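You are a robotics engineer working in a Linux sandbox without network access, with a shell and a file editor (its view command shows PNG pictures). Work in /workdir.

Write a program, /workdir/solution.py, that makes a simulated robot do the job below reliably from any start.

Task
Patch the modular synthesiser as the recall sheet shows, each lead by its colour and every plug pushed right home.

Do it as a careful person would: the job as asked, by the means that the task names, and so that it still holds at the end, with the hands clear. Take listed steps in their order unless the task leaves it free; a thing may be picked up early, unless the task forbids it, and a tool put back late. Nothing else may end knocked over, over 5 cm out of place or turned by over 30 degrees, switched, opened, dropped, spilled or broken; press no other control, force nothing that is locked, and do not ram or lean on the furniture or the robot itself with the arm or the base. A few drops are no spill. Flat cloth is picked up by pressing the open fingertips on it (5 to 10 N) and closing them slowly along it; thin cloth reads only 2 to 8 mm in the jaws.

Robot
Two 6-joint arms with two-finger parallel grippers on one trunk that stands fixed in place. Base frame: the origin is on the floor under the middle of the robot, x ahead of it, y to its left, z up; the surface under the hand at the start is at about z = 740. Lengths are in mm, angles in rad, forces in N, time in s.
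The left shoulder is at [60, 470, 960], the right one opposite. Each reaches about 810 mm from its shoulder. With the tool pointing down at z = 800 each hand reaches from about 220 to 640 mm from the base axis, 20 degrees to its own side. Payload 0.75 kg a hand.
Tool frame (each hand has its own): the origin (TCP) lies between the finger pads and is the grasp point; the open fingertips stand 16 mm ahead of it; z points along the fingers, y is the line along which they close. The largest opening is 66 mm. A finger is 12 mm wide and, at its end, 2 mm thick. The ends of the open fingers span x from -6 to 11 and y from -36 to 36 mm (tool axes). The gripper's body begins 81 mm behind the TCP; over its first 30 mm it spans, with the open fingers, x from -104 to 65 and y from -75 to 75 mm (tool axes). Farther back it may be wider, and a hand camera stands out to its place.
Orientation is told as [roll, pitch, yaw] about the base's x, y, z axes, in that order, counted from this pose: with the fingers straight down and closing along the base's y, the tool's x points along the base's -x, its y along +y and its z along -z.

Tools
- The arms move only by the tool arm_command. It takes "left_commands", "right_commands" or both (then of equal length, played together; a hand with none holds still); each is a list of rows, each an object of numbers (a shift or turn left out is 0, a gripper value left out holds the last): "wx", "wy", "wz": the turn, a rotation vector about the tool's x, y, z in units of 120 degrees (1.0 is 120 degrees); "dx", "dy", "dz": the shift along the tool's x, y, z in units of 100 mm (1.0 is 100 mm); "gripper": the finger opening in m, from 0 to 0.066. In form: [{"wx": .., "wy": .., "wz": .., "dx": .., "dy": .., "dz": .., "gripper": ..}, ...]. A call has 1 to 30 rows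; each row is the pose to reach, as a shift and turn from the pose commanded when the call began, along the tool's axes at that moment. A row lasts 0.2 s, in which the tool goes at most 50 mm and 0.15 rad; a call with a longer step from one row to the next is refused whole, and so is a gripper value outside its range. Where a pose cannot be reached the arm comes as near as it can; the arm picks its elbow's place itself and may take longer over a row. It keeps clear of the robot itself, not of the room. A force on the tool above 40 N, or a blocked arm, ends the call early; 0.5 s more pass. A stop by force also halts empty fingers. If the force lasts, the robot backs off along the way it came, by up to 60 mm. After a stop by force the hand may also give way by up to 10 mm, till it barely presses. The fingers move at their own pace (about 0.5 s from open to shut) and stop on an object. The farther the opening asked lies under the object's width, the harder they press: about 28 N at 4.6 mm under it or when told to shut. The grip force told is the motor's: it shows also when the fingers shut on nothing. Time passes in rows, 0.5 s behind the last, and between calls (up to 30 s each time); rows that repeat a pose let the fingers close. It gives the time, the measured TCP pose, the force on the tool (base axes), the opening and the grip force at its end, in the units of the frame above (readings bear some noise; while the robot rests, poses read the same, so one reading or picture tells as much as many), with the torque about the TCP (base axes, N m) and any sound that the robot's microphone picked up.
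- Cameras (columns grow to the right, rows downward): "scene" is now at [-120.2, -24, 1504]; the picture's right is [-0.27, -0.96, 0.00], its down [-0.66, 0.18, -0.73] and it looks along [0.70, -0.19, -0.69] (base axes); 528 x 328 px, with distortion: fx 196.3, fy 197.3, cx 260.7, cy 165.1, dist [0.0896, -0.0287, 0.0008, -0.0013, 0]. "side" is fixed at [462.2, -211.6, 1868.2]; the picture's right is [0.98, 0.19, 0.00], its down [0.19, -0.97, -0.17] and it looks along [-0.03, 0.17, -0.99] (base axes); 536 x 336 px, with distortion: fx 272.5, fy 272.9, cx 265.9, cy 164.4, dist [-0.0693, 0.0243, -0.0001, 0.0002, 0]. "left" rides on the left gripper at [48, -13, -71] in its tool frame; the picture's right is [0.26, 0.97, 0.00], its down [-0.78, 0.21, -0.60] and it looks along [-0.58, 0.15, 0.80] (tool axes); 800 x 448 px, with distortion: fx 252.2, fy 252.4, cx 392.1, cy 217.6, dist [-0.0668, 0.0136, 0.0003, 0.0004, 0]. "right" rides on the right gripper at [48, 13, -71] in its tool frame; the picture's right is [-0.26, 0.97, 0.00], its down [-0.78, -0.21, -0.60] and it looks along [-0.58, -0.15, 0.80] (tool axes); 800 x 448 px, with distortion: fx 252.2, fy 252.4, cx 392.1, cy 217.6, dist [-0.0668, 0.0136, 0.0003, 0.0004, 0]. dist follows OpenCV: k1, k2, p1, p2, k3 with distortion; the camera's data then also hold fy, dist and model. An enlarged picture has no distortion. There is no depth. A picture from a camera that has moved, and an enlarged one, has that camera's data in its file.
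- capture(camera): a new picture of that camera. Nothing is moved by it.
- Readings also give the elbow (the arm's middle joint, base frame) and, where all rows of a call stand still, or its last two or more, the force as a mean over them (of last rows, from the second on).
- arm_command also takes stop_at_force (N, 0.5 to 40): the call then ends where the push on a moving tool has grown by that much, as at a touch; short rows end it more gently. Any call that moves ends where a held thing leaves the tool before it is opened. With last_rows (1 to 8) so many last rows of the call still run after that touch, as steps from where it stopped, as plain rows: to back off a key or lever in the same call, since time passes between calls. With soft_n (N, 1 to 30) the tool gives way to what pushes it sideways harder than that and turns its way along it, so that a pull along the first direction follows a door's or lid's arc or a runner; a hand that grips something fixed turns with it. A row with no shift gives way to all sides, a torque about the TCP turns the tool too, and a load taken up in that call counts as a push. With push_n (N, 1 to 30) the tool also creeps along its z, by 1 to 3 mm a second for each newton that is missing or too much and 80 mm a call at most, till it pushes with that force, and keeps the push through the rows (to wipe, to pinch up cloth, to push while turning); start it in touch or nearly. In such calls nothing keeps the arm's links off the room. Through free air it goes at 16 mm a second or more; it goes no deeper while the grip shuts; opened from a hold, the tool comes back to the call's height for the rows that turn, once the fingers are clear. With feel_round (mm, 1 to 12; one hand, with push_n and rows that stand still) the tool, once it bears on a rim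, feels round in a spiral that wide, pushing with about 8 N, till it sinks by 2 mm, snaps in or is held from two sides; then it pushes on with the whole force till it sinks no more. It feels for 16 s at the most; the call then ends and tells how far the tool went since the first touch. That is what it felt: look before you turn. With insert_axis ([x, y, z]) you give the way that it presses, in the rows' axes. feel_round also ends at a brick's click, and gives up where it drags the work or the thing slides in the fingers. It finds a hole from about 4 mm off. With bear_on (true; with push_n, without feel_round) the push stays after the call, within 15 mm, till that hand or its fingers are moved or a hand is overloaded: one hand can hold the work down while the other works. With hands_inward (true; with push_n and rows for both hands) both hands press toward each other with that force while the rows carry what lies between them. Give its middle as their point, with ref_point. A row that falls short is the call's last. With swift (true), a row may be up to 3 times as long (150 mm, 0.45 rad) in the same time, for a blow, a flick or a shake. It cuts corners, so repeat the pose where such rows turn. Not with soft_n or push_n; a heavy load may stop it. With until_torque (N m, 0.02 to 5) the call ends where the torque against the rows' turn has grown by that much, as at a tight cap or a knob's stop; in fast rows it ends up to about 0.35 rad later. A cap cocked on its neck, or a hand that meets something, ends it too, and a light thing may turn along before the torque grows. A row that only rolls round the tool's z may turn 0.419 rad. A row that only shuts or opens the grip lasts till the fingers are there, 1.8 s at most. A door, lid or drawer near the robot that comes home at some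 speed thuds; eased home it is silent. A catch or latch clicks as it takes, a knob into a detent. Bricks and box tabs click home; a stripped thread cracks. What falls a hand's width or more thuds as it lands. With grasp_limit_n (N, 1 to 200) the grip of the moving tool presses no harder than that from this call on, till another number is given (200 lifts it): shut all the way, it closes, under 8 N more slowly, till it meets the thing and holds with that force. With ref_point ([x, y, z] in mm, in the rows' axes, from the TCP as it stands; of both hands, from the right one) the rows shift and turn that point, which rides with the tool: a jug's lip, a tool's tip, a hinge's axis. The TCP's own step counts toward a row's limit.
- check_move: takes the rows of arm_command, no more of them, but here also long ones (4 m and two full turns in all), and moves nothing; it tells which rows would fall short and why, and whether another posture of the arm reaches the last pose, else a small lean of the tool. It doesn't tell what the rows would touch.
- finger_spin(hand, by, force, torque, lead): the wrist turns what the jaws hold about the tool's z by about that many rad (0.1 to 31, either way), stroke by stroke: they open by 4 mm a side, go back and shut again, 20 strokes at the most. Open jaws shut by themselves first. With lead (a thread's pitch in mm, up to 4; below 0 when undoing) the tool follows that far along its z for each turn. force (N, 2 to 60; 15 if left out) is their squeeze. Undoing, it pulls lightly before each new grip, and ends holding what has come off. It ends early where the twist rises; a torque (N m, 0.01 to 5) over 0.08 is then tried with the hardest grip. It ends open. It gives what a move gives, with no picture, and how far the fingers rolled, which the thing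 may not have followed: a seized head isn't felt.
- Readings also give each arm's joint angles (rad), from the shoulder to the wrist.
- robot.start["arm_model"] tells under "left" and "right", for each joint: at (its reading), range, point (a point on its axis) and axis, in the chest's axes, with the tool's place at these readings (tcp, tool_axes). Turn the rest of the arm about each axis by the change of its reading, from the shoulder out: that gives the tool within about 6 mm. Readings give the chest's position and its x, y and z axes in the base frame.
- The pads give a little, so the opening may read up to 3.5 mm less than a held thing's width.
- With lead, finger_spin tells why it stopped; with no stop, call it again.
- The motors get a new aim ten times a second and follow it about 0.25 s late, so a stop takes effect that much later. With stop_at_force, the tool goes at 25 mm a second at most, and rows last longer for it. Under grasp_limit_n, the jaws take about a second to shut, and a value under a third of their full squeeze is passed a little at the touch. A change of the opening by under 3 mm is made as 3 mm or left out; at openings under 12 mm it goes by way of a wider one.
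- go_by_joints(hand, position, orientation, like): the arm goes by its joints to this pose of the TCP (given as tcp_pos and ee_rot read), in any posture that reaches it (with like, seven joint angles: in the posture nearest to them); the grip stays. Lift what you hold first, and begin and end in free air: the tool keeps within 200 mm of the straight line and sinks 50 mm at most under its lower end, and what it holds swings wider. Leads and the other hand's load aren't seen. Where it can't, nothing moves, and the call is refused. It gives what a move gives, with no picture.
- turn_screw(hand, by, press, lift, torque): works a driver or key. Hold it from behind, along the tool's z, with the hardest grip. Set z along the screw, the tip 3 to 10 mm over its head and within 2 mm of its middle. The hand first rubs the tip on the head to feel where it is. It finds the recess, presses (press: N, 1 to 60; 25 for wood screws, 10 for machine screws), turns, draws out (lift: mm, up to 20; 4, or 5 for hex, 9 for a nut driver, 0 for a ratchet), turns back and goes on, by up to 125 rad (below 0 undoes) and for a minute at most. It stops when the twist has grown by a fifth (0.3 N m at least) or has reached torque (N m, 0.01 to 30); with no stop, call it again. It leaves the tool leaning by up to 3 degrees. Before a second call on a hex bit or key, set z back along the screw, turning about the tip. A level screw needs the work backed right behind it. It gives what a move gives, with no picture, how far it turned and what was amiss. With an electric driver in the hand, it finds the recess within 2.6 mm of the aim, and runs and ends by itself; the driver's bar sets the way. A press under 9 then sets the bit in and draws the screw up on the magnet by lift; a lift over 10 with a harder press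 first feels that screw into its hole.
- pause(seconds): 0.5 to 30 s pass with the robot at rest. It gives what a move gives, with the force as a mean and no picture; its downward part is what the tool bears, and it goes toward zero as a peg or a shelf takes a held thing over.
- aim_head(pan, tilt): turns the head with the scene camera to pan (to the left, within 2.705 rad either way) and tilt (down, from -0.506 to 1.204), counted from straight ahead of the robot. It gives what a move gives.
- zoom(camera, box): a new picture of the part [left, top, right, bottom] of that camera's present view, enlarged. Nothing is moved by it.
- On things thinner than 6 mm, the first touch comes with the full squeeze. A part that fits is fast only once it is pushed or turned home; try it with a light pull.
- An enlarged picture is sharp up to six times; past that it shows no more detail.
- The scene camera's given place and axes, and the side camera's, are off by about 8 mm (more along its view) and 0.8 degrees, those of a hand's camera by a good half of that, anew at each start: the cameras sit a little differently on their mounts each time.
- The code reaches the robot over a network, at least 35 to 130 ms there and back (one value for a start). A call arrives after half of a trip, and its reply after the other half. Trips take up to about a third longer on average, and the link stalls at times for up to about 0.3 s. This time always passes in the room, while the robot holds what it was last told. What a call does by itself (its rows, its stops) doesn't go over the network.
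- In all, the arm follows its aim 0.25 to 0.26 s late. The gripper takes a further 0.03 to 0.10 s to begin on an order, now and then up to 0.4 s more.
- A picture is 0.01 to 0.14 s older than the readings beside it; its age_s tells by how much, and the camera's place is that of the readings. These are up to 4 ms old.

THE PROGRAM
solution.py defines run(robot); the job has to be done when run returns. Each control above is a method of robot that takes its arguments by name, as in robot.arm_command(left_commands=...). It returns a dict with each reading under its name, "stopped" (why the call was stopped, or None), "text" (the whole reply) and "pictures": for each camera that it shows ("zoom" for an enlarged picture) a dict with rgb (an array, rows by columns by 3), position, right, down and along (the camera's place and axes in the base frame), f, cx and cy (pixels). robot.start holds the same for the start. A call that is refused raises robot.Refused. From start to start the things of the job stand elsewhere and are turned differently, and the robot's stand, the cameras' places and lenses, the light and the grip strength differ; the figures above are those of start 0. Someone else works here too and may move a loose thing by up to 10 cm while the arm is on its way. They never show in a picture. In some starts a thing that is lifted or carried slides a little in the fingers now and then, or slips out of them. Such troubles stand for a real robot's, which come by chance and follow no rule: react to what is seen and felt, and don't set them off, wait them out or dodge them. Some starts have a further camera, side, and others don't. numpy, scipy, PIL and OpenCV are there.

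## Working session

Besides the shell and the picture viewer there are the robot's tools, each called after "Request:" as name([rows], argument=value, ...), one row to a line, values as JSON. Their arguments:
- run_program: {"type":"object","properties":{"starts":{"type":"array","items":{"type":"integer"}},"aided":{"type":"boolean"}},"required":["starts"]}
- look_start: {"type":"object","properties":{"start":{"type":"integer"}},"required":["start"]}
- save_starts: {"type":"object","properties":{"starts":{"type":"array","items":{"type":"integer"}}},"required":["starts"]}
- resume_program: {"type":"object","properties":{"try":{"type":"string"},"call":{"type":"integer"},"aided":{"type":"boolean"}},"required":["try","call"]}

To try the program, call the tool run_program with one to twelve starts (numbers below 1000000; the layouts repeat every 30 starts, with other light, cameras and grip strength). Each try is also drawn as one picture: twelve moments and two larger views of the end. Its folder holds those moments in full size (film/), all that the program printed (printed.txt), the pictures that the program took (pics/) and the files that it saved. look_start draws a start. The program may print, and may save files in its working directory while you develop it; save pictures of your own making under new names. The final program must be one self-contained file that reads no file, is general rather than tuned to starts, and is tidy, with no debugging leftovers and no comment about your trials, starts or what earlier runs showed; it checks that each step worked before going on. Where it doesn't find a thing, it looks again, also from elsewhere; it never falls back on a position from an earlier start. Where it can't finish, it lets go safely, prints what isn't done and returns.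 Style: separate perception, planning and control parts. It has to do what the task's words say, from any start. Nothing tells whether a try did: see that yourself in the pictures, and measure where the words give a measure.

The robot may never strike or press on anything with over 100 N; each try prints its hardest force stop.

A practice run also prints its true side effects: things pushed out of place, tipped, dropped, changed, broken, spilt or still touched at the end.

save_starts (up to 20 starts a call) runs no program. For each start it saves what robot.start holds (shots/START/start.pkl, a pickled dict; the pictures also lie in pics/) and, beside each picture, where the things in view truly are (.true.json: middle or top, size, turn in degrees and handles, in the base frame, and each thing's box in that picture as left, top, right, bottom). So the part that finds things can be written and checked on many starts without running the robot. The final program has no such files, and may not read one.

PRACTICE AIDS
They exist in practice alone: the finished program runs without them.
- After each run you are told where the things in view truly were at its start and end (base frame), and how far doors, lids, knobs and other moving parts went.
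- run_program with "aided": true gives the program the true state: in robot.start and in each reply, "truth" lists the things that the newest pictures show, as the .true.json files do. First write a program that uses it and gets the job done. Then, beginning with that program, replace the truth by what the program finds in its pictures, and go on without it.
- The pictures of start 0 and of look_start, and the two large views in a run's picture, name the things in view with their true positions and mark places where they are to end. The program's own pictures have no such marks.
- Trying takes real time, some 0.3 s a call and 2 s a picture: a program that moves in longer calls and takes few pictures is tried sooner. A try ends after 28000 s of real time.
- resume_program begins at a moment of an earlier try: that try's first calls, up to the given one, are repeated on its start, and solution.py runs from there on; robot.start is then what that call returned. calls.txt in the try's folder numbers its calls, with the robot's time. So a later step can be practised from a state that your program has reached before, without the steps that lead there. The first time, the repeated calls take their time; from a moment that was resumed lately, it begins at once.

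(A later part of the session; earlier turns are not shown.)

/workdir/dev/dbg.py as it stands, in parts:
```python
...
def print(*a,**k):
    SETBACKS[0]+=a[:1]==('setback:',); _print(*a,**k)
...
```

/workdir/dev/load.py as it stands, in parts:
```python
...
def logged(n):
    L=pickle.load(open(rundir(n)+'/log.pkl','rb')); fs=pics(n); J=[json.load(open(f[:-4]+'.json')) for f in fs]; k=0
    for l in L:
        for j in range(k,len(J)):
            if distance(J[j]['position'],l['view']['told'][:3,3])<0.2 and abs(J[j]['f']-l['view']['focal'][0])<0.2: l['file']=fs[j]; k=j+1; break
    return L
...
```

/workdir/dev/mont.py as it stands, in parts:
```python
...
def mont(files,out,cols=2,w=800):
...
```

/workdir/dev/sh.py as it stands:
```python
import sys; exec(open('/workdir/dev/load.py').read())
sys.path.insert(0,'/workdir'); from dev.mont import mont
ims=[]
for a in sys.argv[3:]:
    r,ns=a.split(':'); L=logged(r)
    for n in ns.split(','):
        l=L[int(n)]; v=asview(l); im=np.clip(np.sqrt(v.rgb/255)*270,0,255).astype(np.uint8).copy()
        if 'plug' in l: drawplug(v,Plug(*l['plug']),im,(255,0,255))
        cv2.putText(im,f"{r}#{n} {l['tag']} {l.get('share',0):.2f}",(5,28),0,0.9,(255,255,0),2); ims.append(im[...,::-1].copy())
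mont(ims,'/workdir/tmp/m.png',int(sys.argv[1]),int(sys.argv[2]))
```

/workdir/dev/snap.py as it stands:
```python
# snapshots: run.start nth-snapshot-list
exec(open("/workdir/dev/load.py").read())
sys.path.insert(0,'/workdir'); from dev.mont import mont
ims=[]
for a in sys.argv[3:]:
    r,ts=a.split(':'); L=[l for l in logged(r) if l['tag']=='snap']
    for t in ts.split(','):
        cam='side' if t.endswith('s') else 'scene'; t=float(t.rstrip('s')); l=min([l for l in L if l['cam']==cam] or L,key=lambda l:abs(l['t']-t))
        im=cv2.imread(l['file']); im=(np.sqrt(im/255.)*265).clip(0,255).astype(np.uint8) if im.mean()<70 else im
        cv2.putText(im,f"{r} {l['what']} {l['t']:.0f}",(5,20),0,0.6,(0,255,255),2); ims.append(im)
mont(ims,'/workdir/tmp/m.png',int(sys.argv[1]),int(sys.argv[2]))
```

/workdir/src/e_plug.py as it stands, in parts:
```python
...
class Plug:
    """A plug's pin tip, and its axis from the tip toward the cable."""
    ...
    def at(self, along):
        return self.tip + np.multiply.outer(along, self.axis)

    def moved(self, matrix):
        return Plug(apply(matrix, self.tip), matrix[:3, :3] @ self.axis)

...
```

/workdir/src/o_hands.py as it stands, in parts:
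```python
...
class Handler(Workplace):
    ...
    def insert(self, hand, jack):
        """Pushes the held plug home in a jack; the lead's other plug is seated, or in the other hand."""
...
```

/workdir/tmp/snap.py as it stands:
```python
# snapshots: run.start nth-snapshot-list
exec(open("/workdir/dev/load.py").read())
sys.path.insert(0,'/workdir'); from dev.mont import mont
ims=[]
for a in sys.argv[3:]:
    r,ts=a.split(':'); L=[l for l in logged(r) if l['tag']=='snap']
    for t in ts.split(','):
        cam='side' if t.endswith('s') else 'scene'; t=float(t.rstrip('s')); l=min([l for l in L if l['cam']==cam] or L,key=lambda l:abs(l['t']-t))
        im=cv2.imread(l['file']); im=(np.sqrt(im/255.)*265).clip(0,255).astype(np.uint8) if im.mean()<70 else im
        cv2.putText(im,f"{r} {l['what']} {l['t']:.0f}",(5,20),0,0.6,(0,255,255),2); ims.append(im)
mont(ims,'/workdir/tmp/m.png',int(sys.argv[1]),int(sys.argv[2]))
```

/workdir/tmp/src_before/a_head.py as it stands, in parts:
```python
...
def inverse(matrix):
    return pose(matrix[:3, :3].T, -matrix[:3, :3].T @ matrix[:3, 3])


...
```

```bash
cd /workdir; cat src/e_plug.py; grep -vE "chose at" runs/043_start68/printed.txt | cut -c1-200 | sed -n 125,260p
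```

```text
# --------------------------------------------------------------------------------------------------
# Perception: colours and plugs
# --------------------------------------------------------------------------------------------------

# hue in degrees, its tolerance, least saturation
HUES = {"red": (-3.0, 12.0, 0.7), "yellow": (-56.0, 9.0, 0.95), "green": (-127.0, 25.0, 0.35),
        "blue": (148.0, 22.0, 0.5), "purple": (85.0, 22.0, 0.33)}
COLOURS = (*HUES, "white")

# A plug's outline: distance from the pin's tip, radius.
PIN_LENGTH, PIN_RADIUS, BARREL_END, BARREL_RADIUS, PLUG_LENGTH = 29.4, 3.0, 61.8, 7.0, 74.0
CABLE_LENGTH, CABLE_BEND = 345.0, 34.0
GOOD_FIT = 0.55  # the least share of a plug's outline that has to lie on edges in the picture
PROFILE = np.array([(0.0, 1.8), (1.5, PIN_RADIUS), (PIN_LENGTH, PIN_RADIUS), (PIN_LENGTH, 6.05), (30.9, BARREL_RADIUS),
                    (BARREL_END, BARREL_RADIUS), (65.6, 4.4), (PLUG_LENGTH, 3.3)])


def hue_and_saturation(logs):
    """Hue and saturation from the logarithms of red, green and blue; both are free of brightness."""
    red, blue = logs[..., 0] - logs[..., 1], logs[..., 2] - logs[..., 1]
    u, v = red - blue / 2, blue * np.sqrt(0.75)
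    return np.arctan2(v, u), np.hypot(u, v)


def likeness(rgb, colour):
    """How much pixels look like a lead of this colour, from 0 to 1."""
    angle, saturation = hue_and_saturation(np.log(np.asarray(rgb, np.float32) + 4.0))
    brightest = np.max(rgb, axis=-1)
    if colour == "white":
        return ramp(saturation, 0.3, 0.15) * ramp(brightest, 70.0, 130.0)
    hue, tolerance, least = HUES[colour]
    off = np.abs(wrap(angle - deg(hue))) / deg(tolerance)
    return ramp(off, 1.4, 0.8) * ramp(saturation, 0.8 * least, 1.1 * least) * ramp(brightest, 14.0, 26.0)


@dataclass
class Plug:
    """A plug's pin tip, and its axis from the tip toward the cable."""
    tip: np.ndarray
    axis: np.ndarray

    def at(self, along):
        return self.tip + np.multiply.outer(along, self.axis)

    def moved(self, matrix):
        return Plug(apply(matrix, self.tip), matrix[:3, :3] @ self.axis)

    def varied(self, five):
        """The plug shifted, and tilted about its barrel."""
        axis = unit(basis(self.axis) @ [five[3], five[4], 1.0])
        return Plug(self.at(40.0) + five[:3] - 40.0 * axis, axis)


# Where a plug's outline is traced: along both its sides, and round three rims (distance, radius, facing, angles).
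SIDE_SPOTS = np.r_[np.arange(4.0, 25.0, 3.0), np.arange(32.0, 61.0, 2.4), 62.7, 63.7, 64.7, 68.0, 70.5, 73.0]
RIMS = ((*PROFILE[0], -1, deg([-50, -20, 20, 50])), (*PROFILE[3], -1, deg([-65, -55, -45, -35, 35, 45, 55, 65])),
        (*PROFILE[-1], 1, deg([-45, -15, 15, 45])))
OUTLINE_SPOTS = np.concatenate([SIDE_SPOTS, SIDE_SPOTS] + [np.full(len(rim[3]), rim[0]) for rim in RIMS])
ON_PIN = OUTLINE_SPOTS < PIN_LENGTH


def plug_outline(plug, eye):
    """Points of the plug's outline as seen from the eye, and the outward directions there."""
    along, radius = np.tile(SIDE_SPOTS, 2), np.tile(np.interp(SIDE_SPOTS, *PROFILE.T), 2)
    slope = (np.interp(along + 0.1, *PROFILE.T) - radius) / 0.1
    depth = (plug.tip - eye) @ plug.axis
    away = plug.tip - eye - depth * plug.axis
    cosine = np.clip((slope * (depth + along) - radius) / np.linalg.norm(away), -0.95, 0.95)
    sine = np.sqrt(1 - cosine ** 2) * np.repeat([1, -1], len(SIDE_SPOTS))
    away, side = unit(away), unit(np.cross(plug.axis, away))
    radial = np.outer(cosine, away) + np.outer(sine, side)
    points, outward = [plug.at(along) + radius[:, None] * radial], [radial - np.outer(slope, plug.axis)]
    for rim_along, rim_radius, facing, angles in RIMS:
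        radial = np.outer(np.cos(angles), away * -facing * np.sign(depth + rim_along)) + np.outer(np.sin(angles), side)
        points.append(plug.at(rim_along) + rim_radius * radial)
        normal = np.cross(np.cross(plug.axis, radial), points[-1] - eye)
        outward.append(normal * facing * np.sign(normal @ plug.axis)[:, None])
    return np.vstack(points), unit(np.vstack(outward))


class EdgeFinder:
    """Finds what may be a plug's edges in a view, near those of a guess."""

    def __init__(self, view, colour):
        self.view = view
        self.image = cv2.GaussianBlur(np.sqrt(view.rgb + 4.0), (0, 0), 0.8)
        self.colour = colour
        self.rarity = 0.0 if colour == "white" else 0.8  # walls, paper and pins look white too

    def find(self, plug, reach):
        """For each point of the outline its pixel, its normal, and the offsets (mm) and strengths of some edges."""
        points, outward = plug_outline(plug, self.view.eye)
        pixels = self.view.project(points)
        along = self.view.project(points + 0.1 * np.cross(unit(points - self.view.eye), outward)) - pixels
        along /= np.maximum(np.linalg.norm(along, axis=1, keepdims=True), 1e-9)
        normals = np.c_[along[:, 1], -along[:, 0]]
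        normals *= np.sign(np.sum(normals * (self.view.project(points + 0.1 * outward) - pixels), axis=1))[:, None]
        scale = self.view.scale_at(plug.at(40.0))
        inset, half = max(round(2.6 * scale), 4), math.ceil(2 * max(reach * scale, 2.0))
        steps = np.arange(-half - inset, half + inset + 1) / 2
        lines = pixels[:, None] + steps[None, :, None] * normals[:, None]
        spread = np.where(np.arange(len(points)) < 2 * len(SIDE_SPOTS), 0.5, 0.2)[:, None, None] * scale * along[:, None]
        profile = np.mean([sample(self.image, lines + share * spread) for share in (-1.5, -0.5, 0.5, 1.5)], axis=0)

        def beside(values, offset):
            return values[:, inset + offset:len(steps) - inset + offset]

        step = np.linalg.norm(beside(profile, 2) - beside(profile, -2), axis=2)
        like = likeness(np.maximum(profile ** 2 - 4.0, 0.0), self.colour)
        inside, outside = np.maximum(beside(like, -inset), beside(like, -inset // 2)), beside(like, max(inset // 2, 4))
        unlike_inside, unlike_outside = 1.0 - self.rarity * inside, 1.0 - self.rarity * outside
        fitting = np.select([ON_PIN[:, None], OUTLINE_SPOTS[:, None] == PLUG_LENGTH],
                            [0.6 * unlike_inside * unlike_outside, 0.6 * inside], (0.3 + 0.7 * inside) * unlike_outside)
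        peaks = (step[:, 1:-1] >= step[:, :-2]) & (step[:, 1:-1] > step[:, 2:])
        strength = (ramp(step, 0.25, 1.2) * fitting)[:, 1:-1] * peaks * self.view.shows(points, 3.0)[:, None]
        places = steps[inset + 1:-inset - 1] + peak_offset(step[:, :-2], step[:, 1:-1], step[:, 2:]).clip(-1, 1) / 2
        best = np.argsort(-strength, axis=1)[:, :5]
        return pixels, normals / scale, np.take_along_axis(places, best, 1) / scale, np.take_along_axis(strength, best, 1)


def linearised(plug, errors):
    """The errors of a plug, and their slopes along its five freedoms."""
    now = errors(plug)
    return now, np.array([(errors(plug.varied(step)) - now) / step.sum() for step in np.diag([0.01] * 3 + [0.0002] * 2)]).T


def of_other_colour(view, plug, colour):
    """Whether a plug's barrel clearly looks like that of another lead."""
    side = unit(np.cross(plug.axis, plug.at(45.0) - view.eye))
    rgb = sample(view.rgb, view.project(plug.at(np.arange(33.0, 61.0, 2.0))[:, None] + np.outer([-3.5, 0.0, 3.5], side)))
    return max(likeness(rgb, other).mean() for other in COLOURS) > likeness(rgb, colour).mean() + 0.3


def fit_plug(view, colour, guess, prior, reaches=(4.0, 3.0, 1.5), with_pin=True):
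    """Draws a guess onto the plug's edges; returns the plug and the share of its outline that lies on edges."""
    finder, plug, counted = EdgeFinder(view, colour), guess, ~ON_PIN | with_pin
    finest = max(0.11, 0.35 / view.scale_at(plug.at(40.0)))
    for reach in reaches:
        pixels, normals, offsets, strengths = finder.find(plug, reach)
        strengths *= counted[:, None]
        _, slopes = linearised(plug, lambda p: np.sum((view.project(plug_outline(p, view.eye)[0]) - pixels) * normals, axis=1))
        misfit, pulls = linearised(plug, prior)
        stiffness = pulls.T @ pulls
        scatter = np.linalg.cholesky(np.linalg.inv(slopes.T @ slopes / len(slopes) / (0.25 * reach) ** 2 + stiffness))
        moves = np.random.default_rng(0).normal(size=(150, 5)) @ scatter.T * np.linspace(0.0, 1.3, 150)[:, None]
        for noise in np.r_[np.geomspace(max(0.1 * reach, finest), finest, 6), finest, finest]:
            support = strengths * np.exp(-0.5 * ((offsets - (moves @ slopes.T)[..., None]) / (1.5 * noise)) ** 2)
            weights = support / (support.sum(axis=2, keepdims=True) + 0.08) / (1.5 * noise) ** 2
            moves = np.linalg.solve((slopes.T * weights.sum(axis=2)[:, None]) @ slopes + stiffness,
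                                    ((weights * offsets).sum(axis=2) @ slopes - misfit @ pulls)[..., None])[..., 0]
        best = np.argmax(np.log(support.sum(axis=2) + 0.08).sum(axis=1) - 0.5 * ((moves @ pulls.T + misfit) ** 2).sum(axis=1))
        plug = plug.varied(moves[best])
    if of_other_colour(view, plug, colour):
        return plug, 0.0
    shown = view.shows(plug_outline(plug, view.eye)[0], 3.0) & counted
    return plug, ramp(support[best].sum(axis=1), 0.03, 0.2).sum() / max(shown.sum(), counted.sum() / 2)


def plug_pattern():
    """Spots round a plug's barrel (along, across) and how their colour speaks for or against it."""
    parts = [(np.arange(33, 60, 3.7), (-4.5, -1.5, 1.5, 4.5), 1.0), (np.arange(64, 84, 3), (0,), 0.3),
             (np.arange(32, 62, 5), (-10.5, 10.5), -0.8), (np.arange(68, 82, 4), (-7.5, 7.5), -0.3),
             ((18, 21.5, 25), (-5.5, 5.5), -0.4), ((10, 15, 20, 25), (0,), -0.2)]
    spots = [(along - 45.0, across, weight / len(alongs) / len(acrosses))
             for alongs, acrosses, weight in parts for along in alongs for across in acrosses]
    return np.array(spots)[:, :2], np.array(spots)[:, 2]


def sketch_plugs(view, colour, frame, half_x, half_y):
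    """Rough plugs that lie on the x-y plane of a frame, found by their colour; the likeliest first."""
    xs, ys = np.arange(-half_x, half_x), np.arange(-half_y, half_y)
    flat = view.flatten(likeness(view.rgb, colour).astype(np.float32), frame, xs, ys)
    thick = cv2.blur(flat, (7, 7)) - 0.7 * cv2.blur(flat, (41, 41))
    places = np.argwhere(thick[::2, ::2] > 0.3) * 2
    places = places[np.argsort(-thick[tuple(places.T)])[:4000]]
    if not len(places):
        return []
    flat, (spots, weights), angles = cv2.GaussianBlur(flat, (0, 0), 1.0), plug_pattern(), deg(np.arange(0, 360, 7.5))
    merits = np.array([sample(flat, (places[:, None] + spots @ turn_z(-angle)[:2, :2])[..., ::-1]) @ weights for angle in angles])
    found, best = [], merits.max(axis=0)
    while best.max() > 0.8 and len(found) < 4:
        place, angle = places[np.argmax(best)], angles[np.argmax(merits[:, np.argmax(best)])]
        axis = frame[:3, :3] @ heading(angle)
        found.append(Plug(apply(frame, [*(place + [xs[0], ys[0]]), 0.0]) - 45.0 * axis, axis))
        best[(np.abs((places - place) @ turn_z(angle)[:2, :2]) < [35.0, 11.0]).all(axis=1)] = 0.0
    return found


def near_guess(guess, shift, tilt):
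    """A prior that holds a plug's barrel within about so many mm, and its axis within so many rad, of a guess."""
    return lambda plug: np.r_[(plug.at(45.0) - guess.at(45.0)) / shift, (plug.axis - guess.axis) / tilt]


def in_fingers(tool, held, shift, tilt):
    """A prior that holds a plug midway between the fingers, and near a given place in the tool frame."""
    def errors(plug):
        plug = plug.moved(into)
        return np.r_[(plug.at(spot) - held.at(spot) * [1, 0, 1]) / [shift, 0.5, shift],
                     (plug.axis - held.axis * [1, 0, 1]) / [tilt, 0.012, tilt]]
    into, spot = inverse(tool), grip_spot(held)
    return errors


def grip_spot(held):
    """How far from its tip the fingers hold a plug that is given in the tool frame."""
    return held.tip[0] / -held.axis[0]


def lying_plugs(view, colour, middle, half):
    """The plugs of a colour that lie on a level top, within so many mm (x, y) of a place on it."""
    plugs = []
    for guess in sketch_plugs(view, colour, pose(place=middle + BARREL_RADIUS * UP), *half):
        plug, share = fit_plug(view, colour, guess, near_guess(guess, np.array([5.0, 5.0, 1.0]), np.array([0.2, 0.2, 0.04])))
        if share > GOOD_FIT:
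            plugs.append(plug)
    return plugs


def outline_kernels():
    """Weights over a plug's picture (1 mm cells) for edges along it, for edges across it, and for its colour."""
    along, across = np.mgrid[-3:88, -9:10].astype(float)
    radius = np.interp(along, *PROFILE.T, left=-9.0, right=2.6)
    side, barrel = np.exp(-(np.abs(across) - radius) ** 2), (along > 33) & (along < 62) & (np.abs(across) < 5)
    ends = np.exp(-(along - PIN_LENGTH) ** 2) * (np.abs(across) < 7) + np.exp(-along ** 2) * (np.abs(across) < 3)
    return side / side.sum(), 0.4 * ends / ends.sum() - 0.5 * barrel / barrel.sum(), 0.6 * barrel / barrel.sum()


def outlined_plugs(view, colour, guess, doubt):
    """Rough plugs round a guess, found by their edges; the likeliest first."""
    side = unit(np.cross(guess.at(45.0) - view.eye, guess.axis))
    frame = pose(np.c_[guess.axis, side, np.cross(guess.axis, side)], guess.at(45.0))
    image = cv2.GaussianBlur(view.rgb, (0, 0), max(0.4 * view.scale_at(guess.at(45.0)), 0.5))
    images = np.sqrt(image + 4.0), likeness(image, colour).astype(np.float32)
    sizes = np.exp(np.linspace(-1, 1, 5) * min(doubt / distance(view.eye, guess.at(45.0)), 0.4))
    reach, kernels, found = round(1.6 * doubt + 6), outline_kernels(), []
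    xs, ys = np.arange(-48.0 - reach, 43.0 + reach), np.arange(-9.0 - reach, 10.0 + reach)
    for angle, size in itertools.product(deg(np.linspace(-1, 1, 11) * (12.0 + doubt / 2)), sizes):
        turned = frame @ pose(turn_z(angle))
        flat, like = (view.flatten(image, turned, size * xs, size * ys) for image in images)
        layers = [ramp(np.linalg.norm(np.gradient(flat, axis=axis), axis=2), 0.1, 0.6) for axis in (1, 0)] + [like]
        merits = sum(cv2.matchTemplate(layer.astype(np.float32), kernel.astype(np.float32), cv2.TM_CCORR)
                     for layer, kernel in zip(layers, kernels))
        spot = np.subtract(np.unravel_index(np.argmax(merits), merits.shape), reach)
        barrel = view.eye + (apply(turned, [*size * spot, 0.0]) - view.eye) / size
        found.append((merits.max(), Plug(barrel - 45.0 * turned[:3, 0], turned[:3, 0])))
    plugs = []
    for _, plug in sorted(found, key=lambda item: -item[0]):
        if all(distance(plug.at(45.0), other.at(45.0)) > 8.0 for other in plugs):
            plugs.append(plug)
    return plugs[:4]


def find_plug(view, colour, guess, doubt):
    """The plug within about so many mm of a guess, and how well it fits."""
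    plug, share = fit_plug(view, colour, guess, near_guess(guess, doubt, 0.03 * doubt))
    if share > 0.8 or (share > GOOD_FIT and doubt < 5.0):
        return plug, share
    fits = [fit_plug(view, colour, rough, near_guess(rough, doubt, 0.4), (5.0, 4.0, 3.0, 1.5))
            for rough in outlined_plugs(view, colour, guess, doubt)]
    return max([(plug, share + 0.03)] + fits, key=lambda fit: fit[1])


def standing_plug(view, colour, mouth):
    """The plug of this colour that stands in a jack, home or not; None if it does not show there."""
    fits = []
    for proud in (0.0, 6.0, 12.0, 18.0, 24.0):
        guess = Plug(mouth + (proud - PIN_LENGTH) * UP, UP)
        fits.append(fit_plug(view, colour, guess, near_guess(guess, np.array([0.7, 0.7, 4.0]), 0.02), (4.0, 1.5), False))
    plug, share = max(fits, key=lambda fit: fit[1])
    note(f"standing {colour} {share:.2f}", plug.at(PIN_LENGTH) - mouth, np.degrees(plug.axis[:2]))
    return plug if share > GOOD_FIT else None


def lead_marks(view, colours, middle, half):
    """Where each lead lies on the desk, as points, and for each pair the area in which the second lies across the first."""
    frame, (xs, ys) = pose(place=[*middle[:2], TABLE_Z + 4.0]), (np.arange(-size, size) for size in half)
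    masks = {colour: (view.flatten(likeness(view.rgb, colour).astype(np.float32), frame, xs, ys) > 0.5).astype(np.uint8)
             for colour in colours}
    disc = cv2.getStructuringElement(cv2.MORPH_ELLIPSE, (15, 15))
    bridged = {colour: cv2.morphologyEx(mask, cv2.MORPH_CLOSE, disc) for colour, mask in masks.items()}
    points = {colour: apply(frame, np.insert(np.argwhere(mask[::2, ::2]) * 2.0 - half, 2, 0.0, axis=1))
              for colour, mask in masks.items()}
    return points, collections.Counter({(under, over): int((bridged[under] & masks[over]).sum())
                                        for under, over in itertools.permutations(colours, 2)})

    fit#80 0.96 [-4.1 -8.3 -2.1] 2.5
    fit#81 0.95 [-4.2 -8.2 -2. ] 2.6
    swing 0.1
    hangs [ 249.7  -72.1 1039.3] [-0. -0.  1.] [-4.1 -8.3 -2. ]
    fit#82 0.95 [-1.7  0.7  0.6] 1.3
    fit#83 0.99 [ 9.8 -3.  -1. ] 0.7
setback: the left hand does not hold the green plug
  >recover green t=343 c=225
    grip#86 right 0.3 0.86
    holds at 50.1 slant 51.2 [0.1 4.1] 13.0
  plan green [('left', 4), ('right', 10)]
  >hang green right t=350 c=229
  grip#87 right 0.3 0.85
  holds at 50.1 slant 51.2 [0.1 4.1] 13.0
  >take green left 4 t=353 c=231
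    fit#88 0.94 [-4.3 -8.  -1.8] 2.5
    fit#89 0.90 [-4.8 -7.8 -1.5] 2.5
    fit#90 0.91 [-4.9 -7.7 -1.1] 2.5
    swing 0.5
    hangs [ 243.7  -57.7 1035.8] [-0. -0.  1.] [-4.7 -7.8 -1.5]
    fit#91 0.94 [-1.6  0.1  1.3] 1.1
    fit#92 1.00 [ 6.3 -1.3 -2.4] 3.5
setback: the left hand does not hold the green plug
  >recover green t=369 c=247
    grip#95 right 0.3 0.86
    holds at 50.2 slant 51.1 [0.1 4. ] 13.0
  >lay_down green right t=376 c=251
>take_stock green left False t=396 c=262
  lying left {'blue': [[492, 177, 747], [479, 228, 747]], 'red': [[389, 440, 747], [365, 402, 747]], 'yellow': [[586, 264, 747], [599, 221, 747], [508, 242, 747]]} {'blue': 1.5, 'red': 0.0, 'yellow': 
>take_stock green right False t=402 c=266
  lying right {'white': [[492, -408, 748], [495, -426, 747]], 'green': [[492, -324, 747], [331, -379, 748]], 'purple': [[416, -553, 747], [407, -509, 748]]} {'white': 2.1, 'green': 0.0, 'purple': 0.0}
>patch_lead green t=410 c=271
  plan green [('left', 4), ('left', 10)]
  >pick green right t=410 c=271
    fit#102 0.94 [ 0.5  0.4 -0.4] 1.3
    fit#103 0.91 [0.  0.1 0.7] 1.5
    fit#104 0.88 [-0.4 -0.1  0.3] 0.2
    down [-0.7 -0.6  1.1] [-2.3 -0.8  1.6]
    grip#105 right 1.5 0.84
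    holds at 50.0 slant -90.2 [0.1 9.6] 13.0
    grip#106 right 0.3 0.87
    grip#106 right 4.0 0.96
    holds at 49.8 slant -93.2 [0.2 9.5] 13.0
  >lift green right t=424 c=284
  plan green [('left', 4), ('right', 10)]
  >hand_over green right t=436 c=287
    handover [ 322.1  -70.7 1386.3] [-0.5 -0.  -0.9]
    grip#107 right 0.3 0.81
    holds at 49.7 slant -93.3 [0.1 9.6] 13.0
    fit#108 0.81 [0.8 2.9 0.5] 0.8
    fit#109 0.79 [-0.7  1.4 -0.7] 1.5
    fit#110 0.84 [ 0.1 -0.8  0.3] 0.4
    grip#111 left 1.5 0.67
    holds at 13.6 slant -71.4 [-0.4  6.5] 5.0
    grip#112 left 0.3 0.78
    holds at 13.9 slant -71.7 [-0.2  6.8] 5.0
  plan green [('left', 4), ('right', 10)]
  >hand_over green left t=461 c=304
    handover [ 326.    62.6 1408.7] [-1.   0.1 -0.1]
    grip#113 left 0.3 0.75
    holds at 13.8 slant -73.0 [0.2 7.7] 5.0
    fit#114 0.88 [-1.  -3.4 -1.3] 1.8
    fit#115 0.88 [-0.3  0.2  0.9] 0.2
    fit#116 0.88 [0.2 1.1 0.7] 0.3
    grip#117 right 1.5 0.74
    holds at 50.2 slant 50.2 [0.3 3.2] 12.3
    grip#118 right 0.3 0.78
    holds at 50.3 slant 50.1 [0.3 3.1] 12.3
  plan green [('left', 4), ('right', 10)]
  >hang green right t=485 c=321
  grip#119 right 0.3 0.80
  holds at 50.1 slant 50.3 [0.1 4.1] 12.3
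  >take green left 4 t=489 c=323
    fit#120 0.86 [-13.   -0.7  -0.3] 36.7
    fit#121 0.90 [-15.2   2.1   0.5] 31.8
    fit#122 0.95 [-15.4   2.5   1.2] 35.7
    swing 2.6
    hangs [ 246.2  -35.9 1046.6] [ 0.6 -0.   0.8] [-14.5   1.3   0.5]
    fit#123 0.87 [-4.5  3.2  6.3] 4.7
    fit#124 0.93 [ 2.6 -1.3 -5.2] 2.0
    fit#125 0.79 [  5.1 -16.1  -2.1] 9.8
setback: the left hand does not hold the green plug
  >recover green t=512 c=343
    grip#128 right 0.3 0.81
    holds at 49.9 slant 50.7 [0.1 4.5] 12.3
  plan green [('left', 4), ('right', 10)]
  >hang green right t=521 c=346
  grip#129 right 0.3 0.81
  holds at 49.8 slant 50.9 [0.1 4.7] 12.3
  >take green left 4 t=524 c=348
    fit#130 0.84 [-15.8  -0.2  -0.6] 28.3
    fit#131 0.84 [-15.7  -0.3  -0.5] 31.1
    fit#132 0.82 [-15.5  -0.3  -0.6] 29.3
    swing 0.2
    hangs [ 221.   -71.9 1041.2] [ 0.5 -0.   0.9] [-15.7  -0.3  -0.6]
    fit#133 0.90 [-4.2  2.2  5.3] 0.8
    fit#134 0.89 [11.6 -4.1 -5.4] 2.3
    fit#135 0.49 [ 3.3 -1.7 17.4] 11.1
setback: the green plug is not where the left hand looked for it
  >recover green t=538 c=362
    grip#138 right 0.3 0.82
    holds at 49.8 slant 50.9 [0.1 4.7] 12.3
  plan green [('left', 4), ('right', 10)]
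  >hang green right t=546 c=366
  grip#139 right 0.3 0.81
  holds at 49.7 slant 50.8 [0.1 4.8] 12.3
  >take green left 4 t=549 c=368
    fit#140 0.87 [-14.1   6.    0.7] 6.3
    fit#141 0.90 [-18.6  -8.7   1.5] 37.5
    fit#142 0.86 [-13.6   5.5   0.7] 34.7
    swing 10.2
    fit#143 0.93 [-2.7  1.   2.1] 8.8
    fit#144 0.90 [-2.6  1.   2.1] 8.2
    fit#145 0.91 [-2.8  1.1  2.2] 9.0
    swing 0.1
    hangs [ 225.5  -49.6 1040.2] [ 0.6 -0.1  0.8] [-18.1   2.    3.1]
    fit#146 0.89 [-1.2  1.9  4.2] 4.8
    fit#147 0.98 [ 3.3 -1.9 -6.3] 2.3
    fit#148 0.89 [  2.3 -13.2   1.3] 7.9
    grip#149 left 1.5 0.78
    holds at 43.1 slant 44.9 [ 0.4 12.8] 13.0
  plan green [('left', 4), ('right', 10)]
  >insert green left 4 t=597 c=388
    azimuth -20 [ 1.1  0.8  1.4 -1.   0.6  1.4]
    grip#150 left 0.3 0.79
    holds at 43.0 slant 45.3 [ 0.3 12.6] 13.0
    grip#151 right 0.3 0.98
    holds at 49.6 slant 51.1 [0.1 4.9] 12.3
    jack 0.69 [-0.9  0.2  1.2]
    grip#154 left 0.3 0.65
    holds at 42.8 slant 45.2 [ 0.2 12.9] 12.3
    probe [-0.5 -2.1 -1.1] [-0.2 -0.2  1.6]
    probe [-0.3 -0.7 -3.2] [-1.3  3.   0.6]
    probe [ 0.7 -1.5 -5.1] [-2.6  2.6  1.4]
    push 8 19.9 [-3.2  3.2  6.8] False
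    push 14 11.5 [-2.   2.  10.7] False
```

```bash
cd /workdir; python3 dev/sh.py 4 400 43.68:37,40,41,42,43,52,53,54; python3 dev/snap.py 2 700 43.68:202,202s; cp tmp/m.png tmp/m2.png;  python3 dev/sh.py 4 400 43.68:37,40,41,42,43,52,53,54
```

```text
(no output)
```

View /workdir/tmp/m.png

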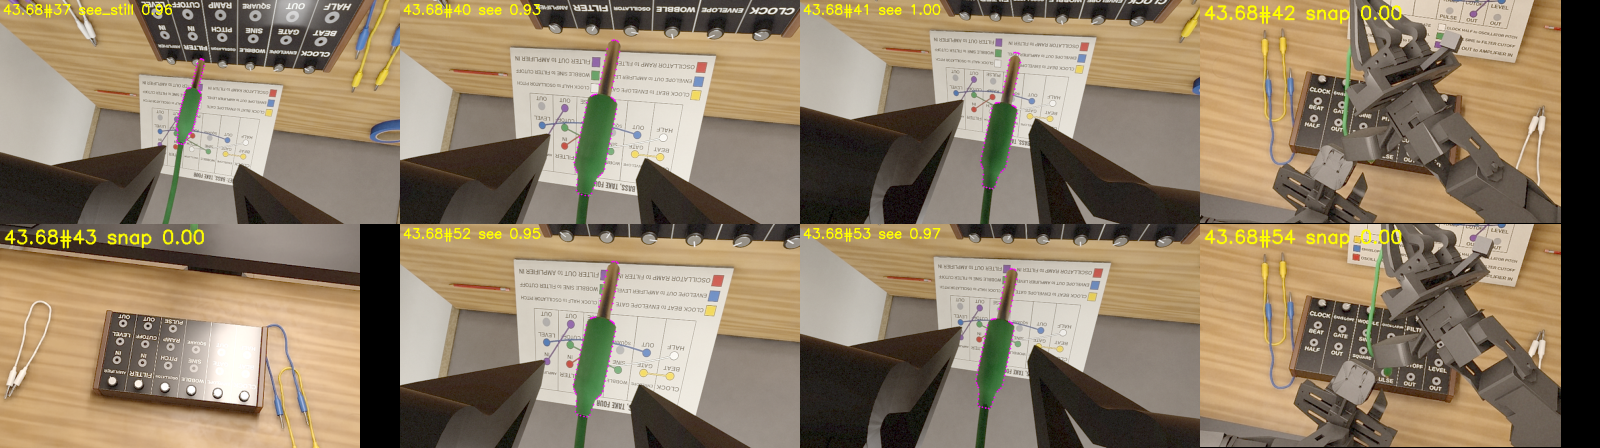

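View /workdir/tmp/m2.png

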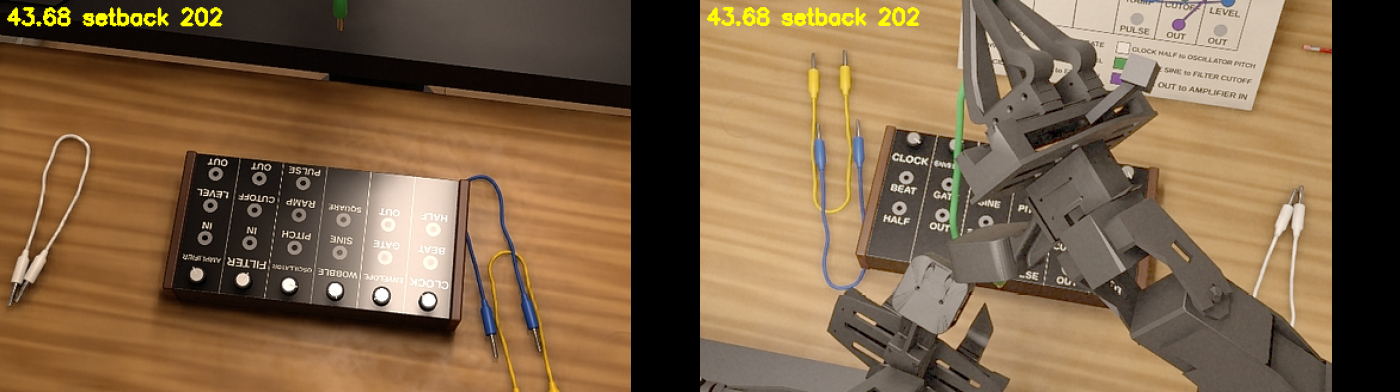

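```bash
cd /workdir; cat > dev/t1.py <<'E'
exec(open("dev/load.py").read())
L=logged('43.68')
for n in (36,37,40,41,52,53,119,120,123,124,125,146,147,148):
    l=L[n]; T=l['tool']; p=Plug(*l['plug'])
    print(n,l['tag'],l['side'],'tool',T[:3,3],'z',T[:3,2],'x',T[:3,0],'plug45',p.at(45.),'axis',p.axis,'end',p.at(74.), 'in tool',p.moved(inverse(T)).at(49.),p.moved(inverse(T)).axis)
E
python3 dev/t1.py; python3 -c "
import sys; sys.path.insert(0,'/workdir')
import cv2
from dev.mont import mont
mont([cv2.imread('/workdir/runs/043_start68/film/'+f) for f in ('03_193s.png','04_273s.png')],'/workdir/tmp/m.png',2,800)"
```

```text
36 check_grip right tool [ 285.77  -39.39 1429.48] z [0.73 0.66 0.19] x [ 0.31 -0.57  0.76] plug45 [ 292.38  -37.13 1433.91] axis [-0.71  0.02 -0.71] end [ 271.88  -36.56 1413.41] in tool [1.07 0.14 4.61] [-0.77  0.   -0.64]
37 see_still left tool [ 167.55   -7.83 1114.83] z [ 0.73 -0.27 -0.63] x [-0.59  0.22 -0.77] plug45 [ 242.6   -44.52 1042.3 ] axis [-0.03 -0.03  1.  ] end [ 241.83  -45.45 1071.27] in tool [  0.65  -8.57 107.68] [-0.77 -0.04 -0.64]
40 see left tool [ 209.15  -34.79 1072.37] z [ 0.74 -0.26 -0.62] x [-0.58  0.24 -0.78] plug45 [ 240.64  -44.06 1043.07] axis [-0.05 -0.02  1.  ] end [ 239.31  -44.75 1072.03] in tool [-0.55  1.44 41.3 ] [-0.76 -0.01 -0.65]
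41 see left tool [ 236.81  -42.76 1048.44] z [ 0.75 -0.26 -0.6 ] x [-0.55  0.24 -0.8 ] plug45 [ 256.17  -45.46 1042.94] axis [-0.01 -0.04  1.  ] end [ 255.84  -46.62 1071.92] in tool [-10.21   4.06  16.2 ] [-0.8 -0.  -0.6]
52 see left tool [ 231.06  -63.44 1074.14] z [ 0.75 -0.26 -0.6 ] x [-0.56  0.24 -0.8 ] plug45 [ 265.09  -71.69 1043.01] axis [-0.02 -0.03  1.  ] end [ 264.62  -72.65 1071.99] in tool [ 0.66  3.21 44.15] [-0.79 -0.01 -0.61]
53 see left tool [ 260.56  -70.34 1050.17] z [ 0.74 -0.26 -0.62] x [-0.57  0.25 -0.78] plug45 [ 275.51  -74.3  1040.28] axis [-0.03 -0.03  1.  ] end [ 274.76  -75.28 1069.25] in tool [-4.93  1.26 15.69] [-0.77 -0.01 -0.63]
119 check_grip right tool [ 301.05  -40.95 1431.01] z [0.72 0.66 0.19] x [ 0.33 -0.57  0.75] plug45 [ 307.69  -38.4  1435.27] axis [-0.71  0.02 -0.7 ] end [ 286.97  -37.86 1414.98] in tool [0.83 0.12 4.76] [-0.77 -0.   -0.64]
120 see_still left tool [ 187.3    -9.75 1112.06] z [ 0.72 -0.26 -0.64] x [-0.6   0.22 -0.77] plug45 [ 247.73  -37.84 1045.89] axis [ 0.6  -0.03  0.8 ] end [ 265.05  -38.73 1069.14] in tool [ 4.36 -5.3  93.05] [-0.98  0.18 -0.07]
123 see left tool [ 226.01  -10.55 1128.77] z [ 0.23 -0.28 -0.93] x [-0.92  0.26 -0.3 ] plug45 [ 241.69  -32.66 1052.97] axis [ 0.5  -0.01  0.87] end [ 256.23  -32.93 1078.06] in tool [-0.13 -0.44 77.68] [-0.72 -0.01 -0.69]
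124 see left tool [ 232.87  -21.22 1097.49] z [ 0.31 -0.3  -0.9 ] x [-0.89  0.24 -0.38] plug45 [ 244.26  -33.92 1047.75] axis [ 0.53 -0.03  0.85] end [ 259.57  -34.69 1072.36] in tool [ 2.58  1.64 49.84] [-0.8  -0.01 -0.6 ]
125 see left tool [ 243.07  -33.   1053.57] z [ 0.27 -0.28 -0.92] x [-0.9   0.26 -0.34] plug45 [ 249.4   -50.03 1045.68] axis [ 0.56 -0.19  0.81] end [ 265.56  -55.53 1069.13] in tool [-10.81 -12.63  11.61] [-0.83 -0.13 -0.54]
146 see left tool [ 208.68  -24.38 1126.44] z [ 0.2  -0.31 -0.93] x [-0.89  0.34 -0.31] plug45 [ 224.3   -47.75 1044.44] axis [ 0.5  -0.06  0.87] end [ 238.73  -49.38 1069.55] in tool [ 0.48  2.28 83.84] [-0.73 -0.02 -0.69]
147 see left tool [ 216.52  -34.44 1088.98] z [ 0.28 -0.32 -0.9 ] x [-0.86  0.33 -0.39] plug45 [ 227.55  -49.61 1038.16] axis [ 0.53 -0.07  0.85] end [ 242.88  -51.72 1062.69] in tool [ 1.89  0.74 51.56] [-0.81 -0.   -0.59]
148 see left tool [ 227.33  -48.04 1046.24] z [ 0.23 -0.31 -0.92] x [-0.88  0.34 -0.34] plug45 [ 229.87  -62.85 1039.45] axis [ 0.51 -0.21  0.83] end [ 244.76  -68.92 1063.59] in tool [ -8.21 -11.24   9.18] [-0.8  -0.13 -0.58]
```

View /workdir/tmp/m.png

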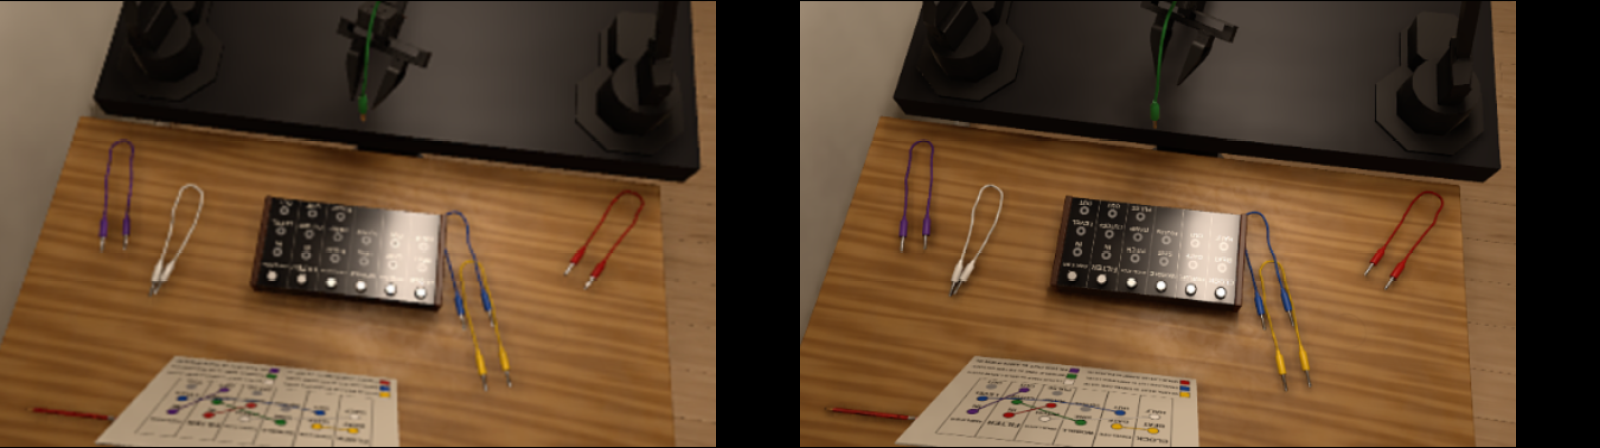

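```bash
cd /workdir; python3 - <<'E'
exec(open("dev/load.py").read())
L=logged('43.68')
for n in list(range(14,26))+list(range(96,103))+list(range(119,130)): print(n,L[n]['tag'],L[n].get('side'),L[n].get('what'),L[n].get('cam'),round(L[n]['t']),end=' | ')
E
python3 dev/sh.py 3 530 43.68:100,101,120,125,126,127
```

```text
14 survey left None None 77 | 15 survey left None None 80 | 16 survey right None None 85 | 17 survey right None None 88 | 18 see right None None 92 | 19 see right None None 93 | 20 see right None None 97 | 21 check_grip right None None 101 | 22 check_grip right None None 103 | 23 check_grip right None None 115 | 24 check_grip right None None 137 | 25 see left None None 143 | 96 snap None green side 396 | 97 snap None green scene 396 | 98 survey left None None 398 | 99 survey left None None 402 | 100 survey right None None 406 | 101 survey right None None 410 | 102 see right None None 413 | 119 check_grip right None None 489 | 120 see_still left None None 493 | 121 see_still left None None 493 | 122 see_still left None None 493 | 123 see left None None 500 | 124 see left None None 502 | 125 see left None None 504 | 126 snap None setback side 512 | 127 snap None setback scene 512 | 128 check_grip right None None 512 | 129 check_grip right None None 524 | 
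```

View /workdir/tmp/m.png

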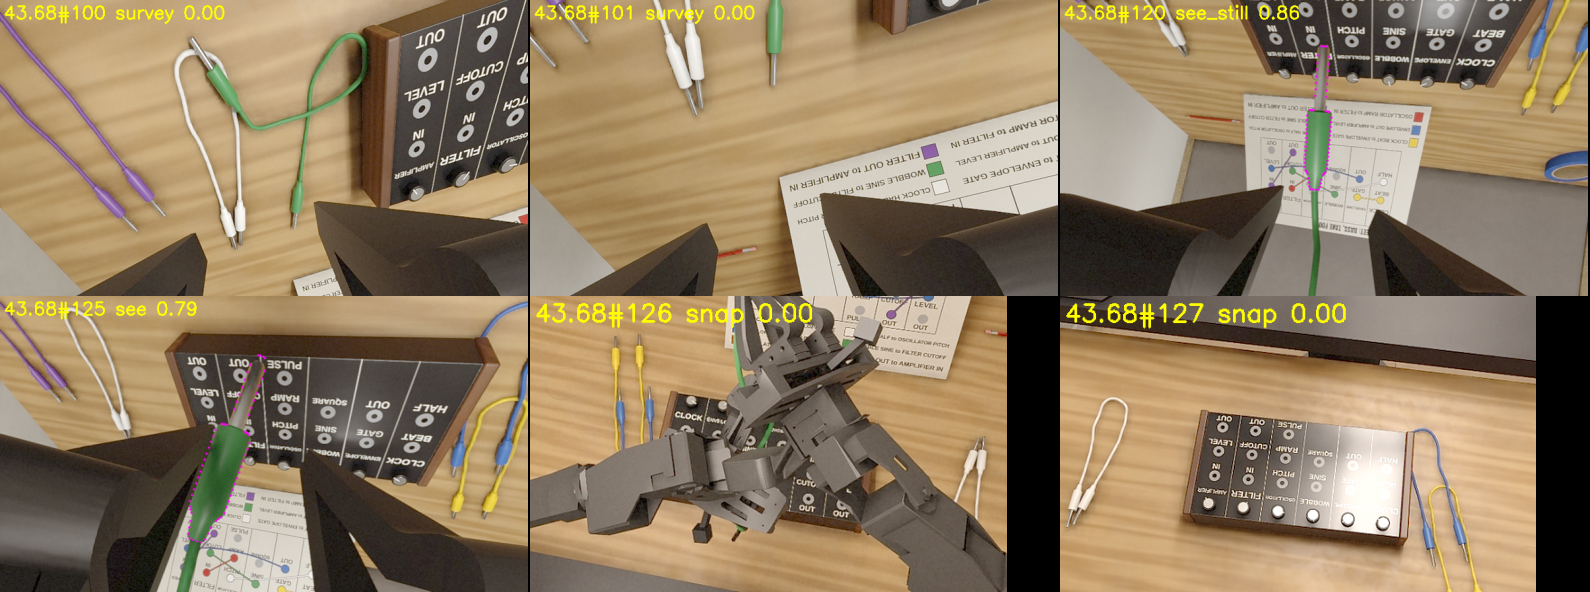

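```bash
cd /workdir; python3 dev/sh.py 4 400 43.68:20,22,23,24,25,26,31,32,36,45,87,95
```

```text
(no output)
```

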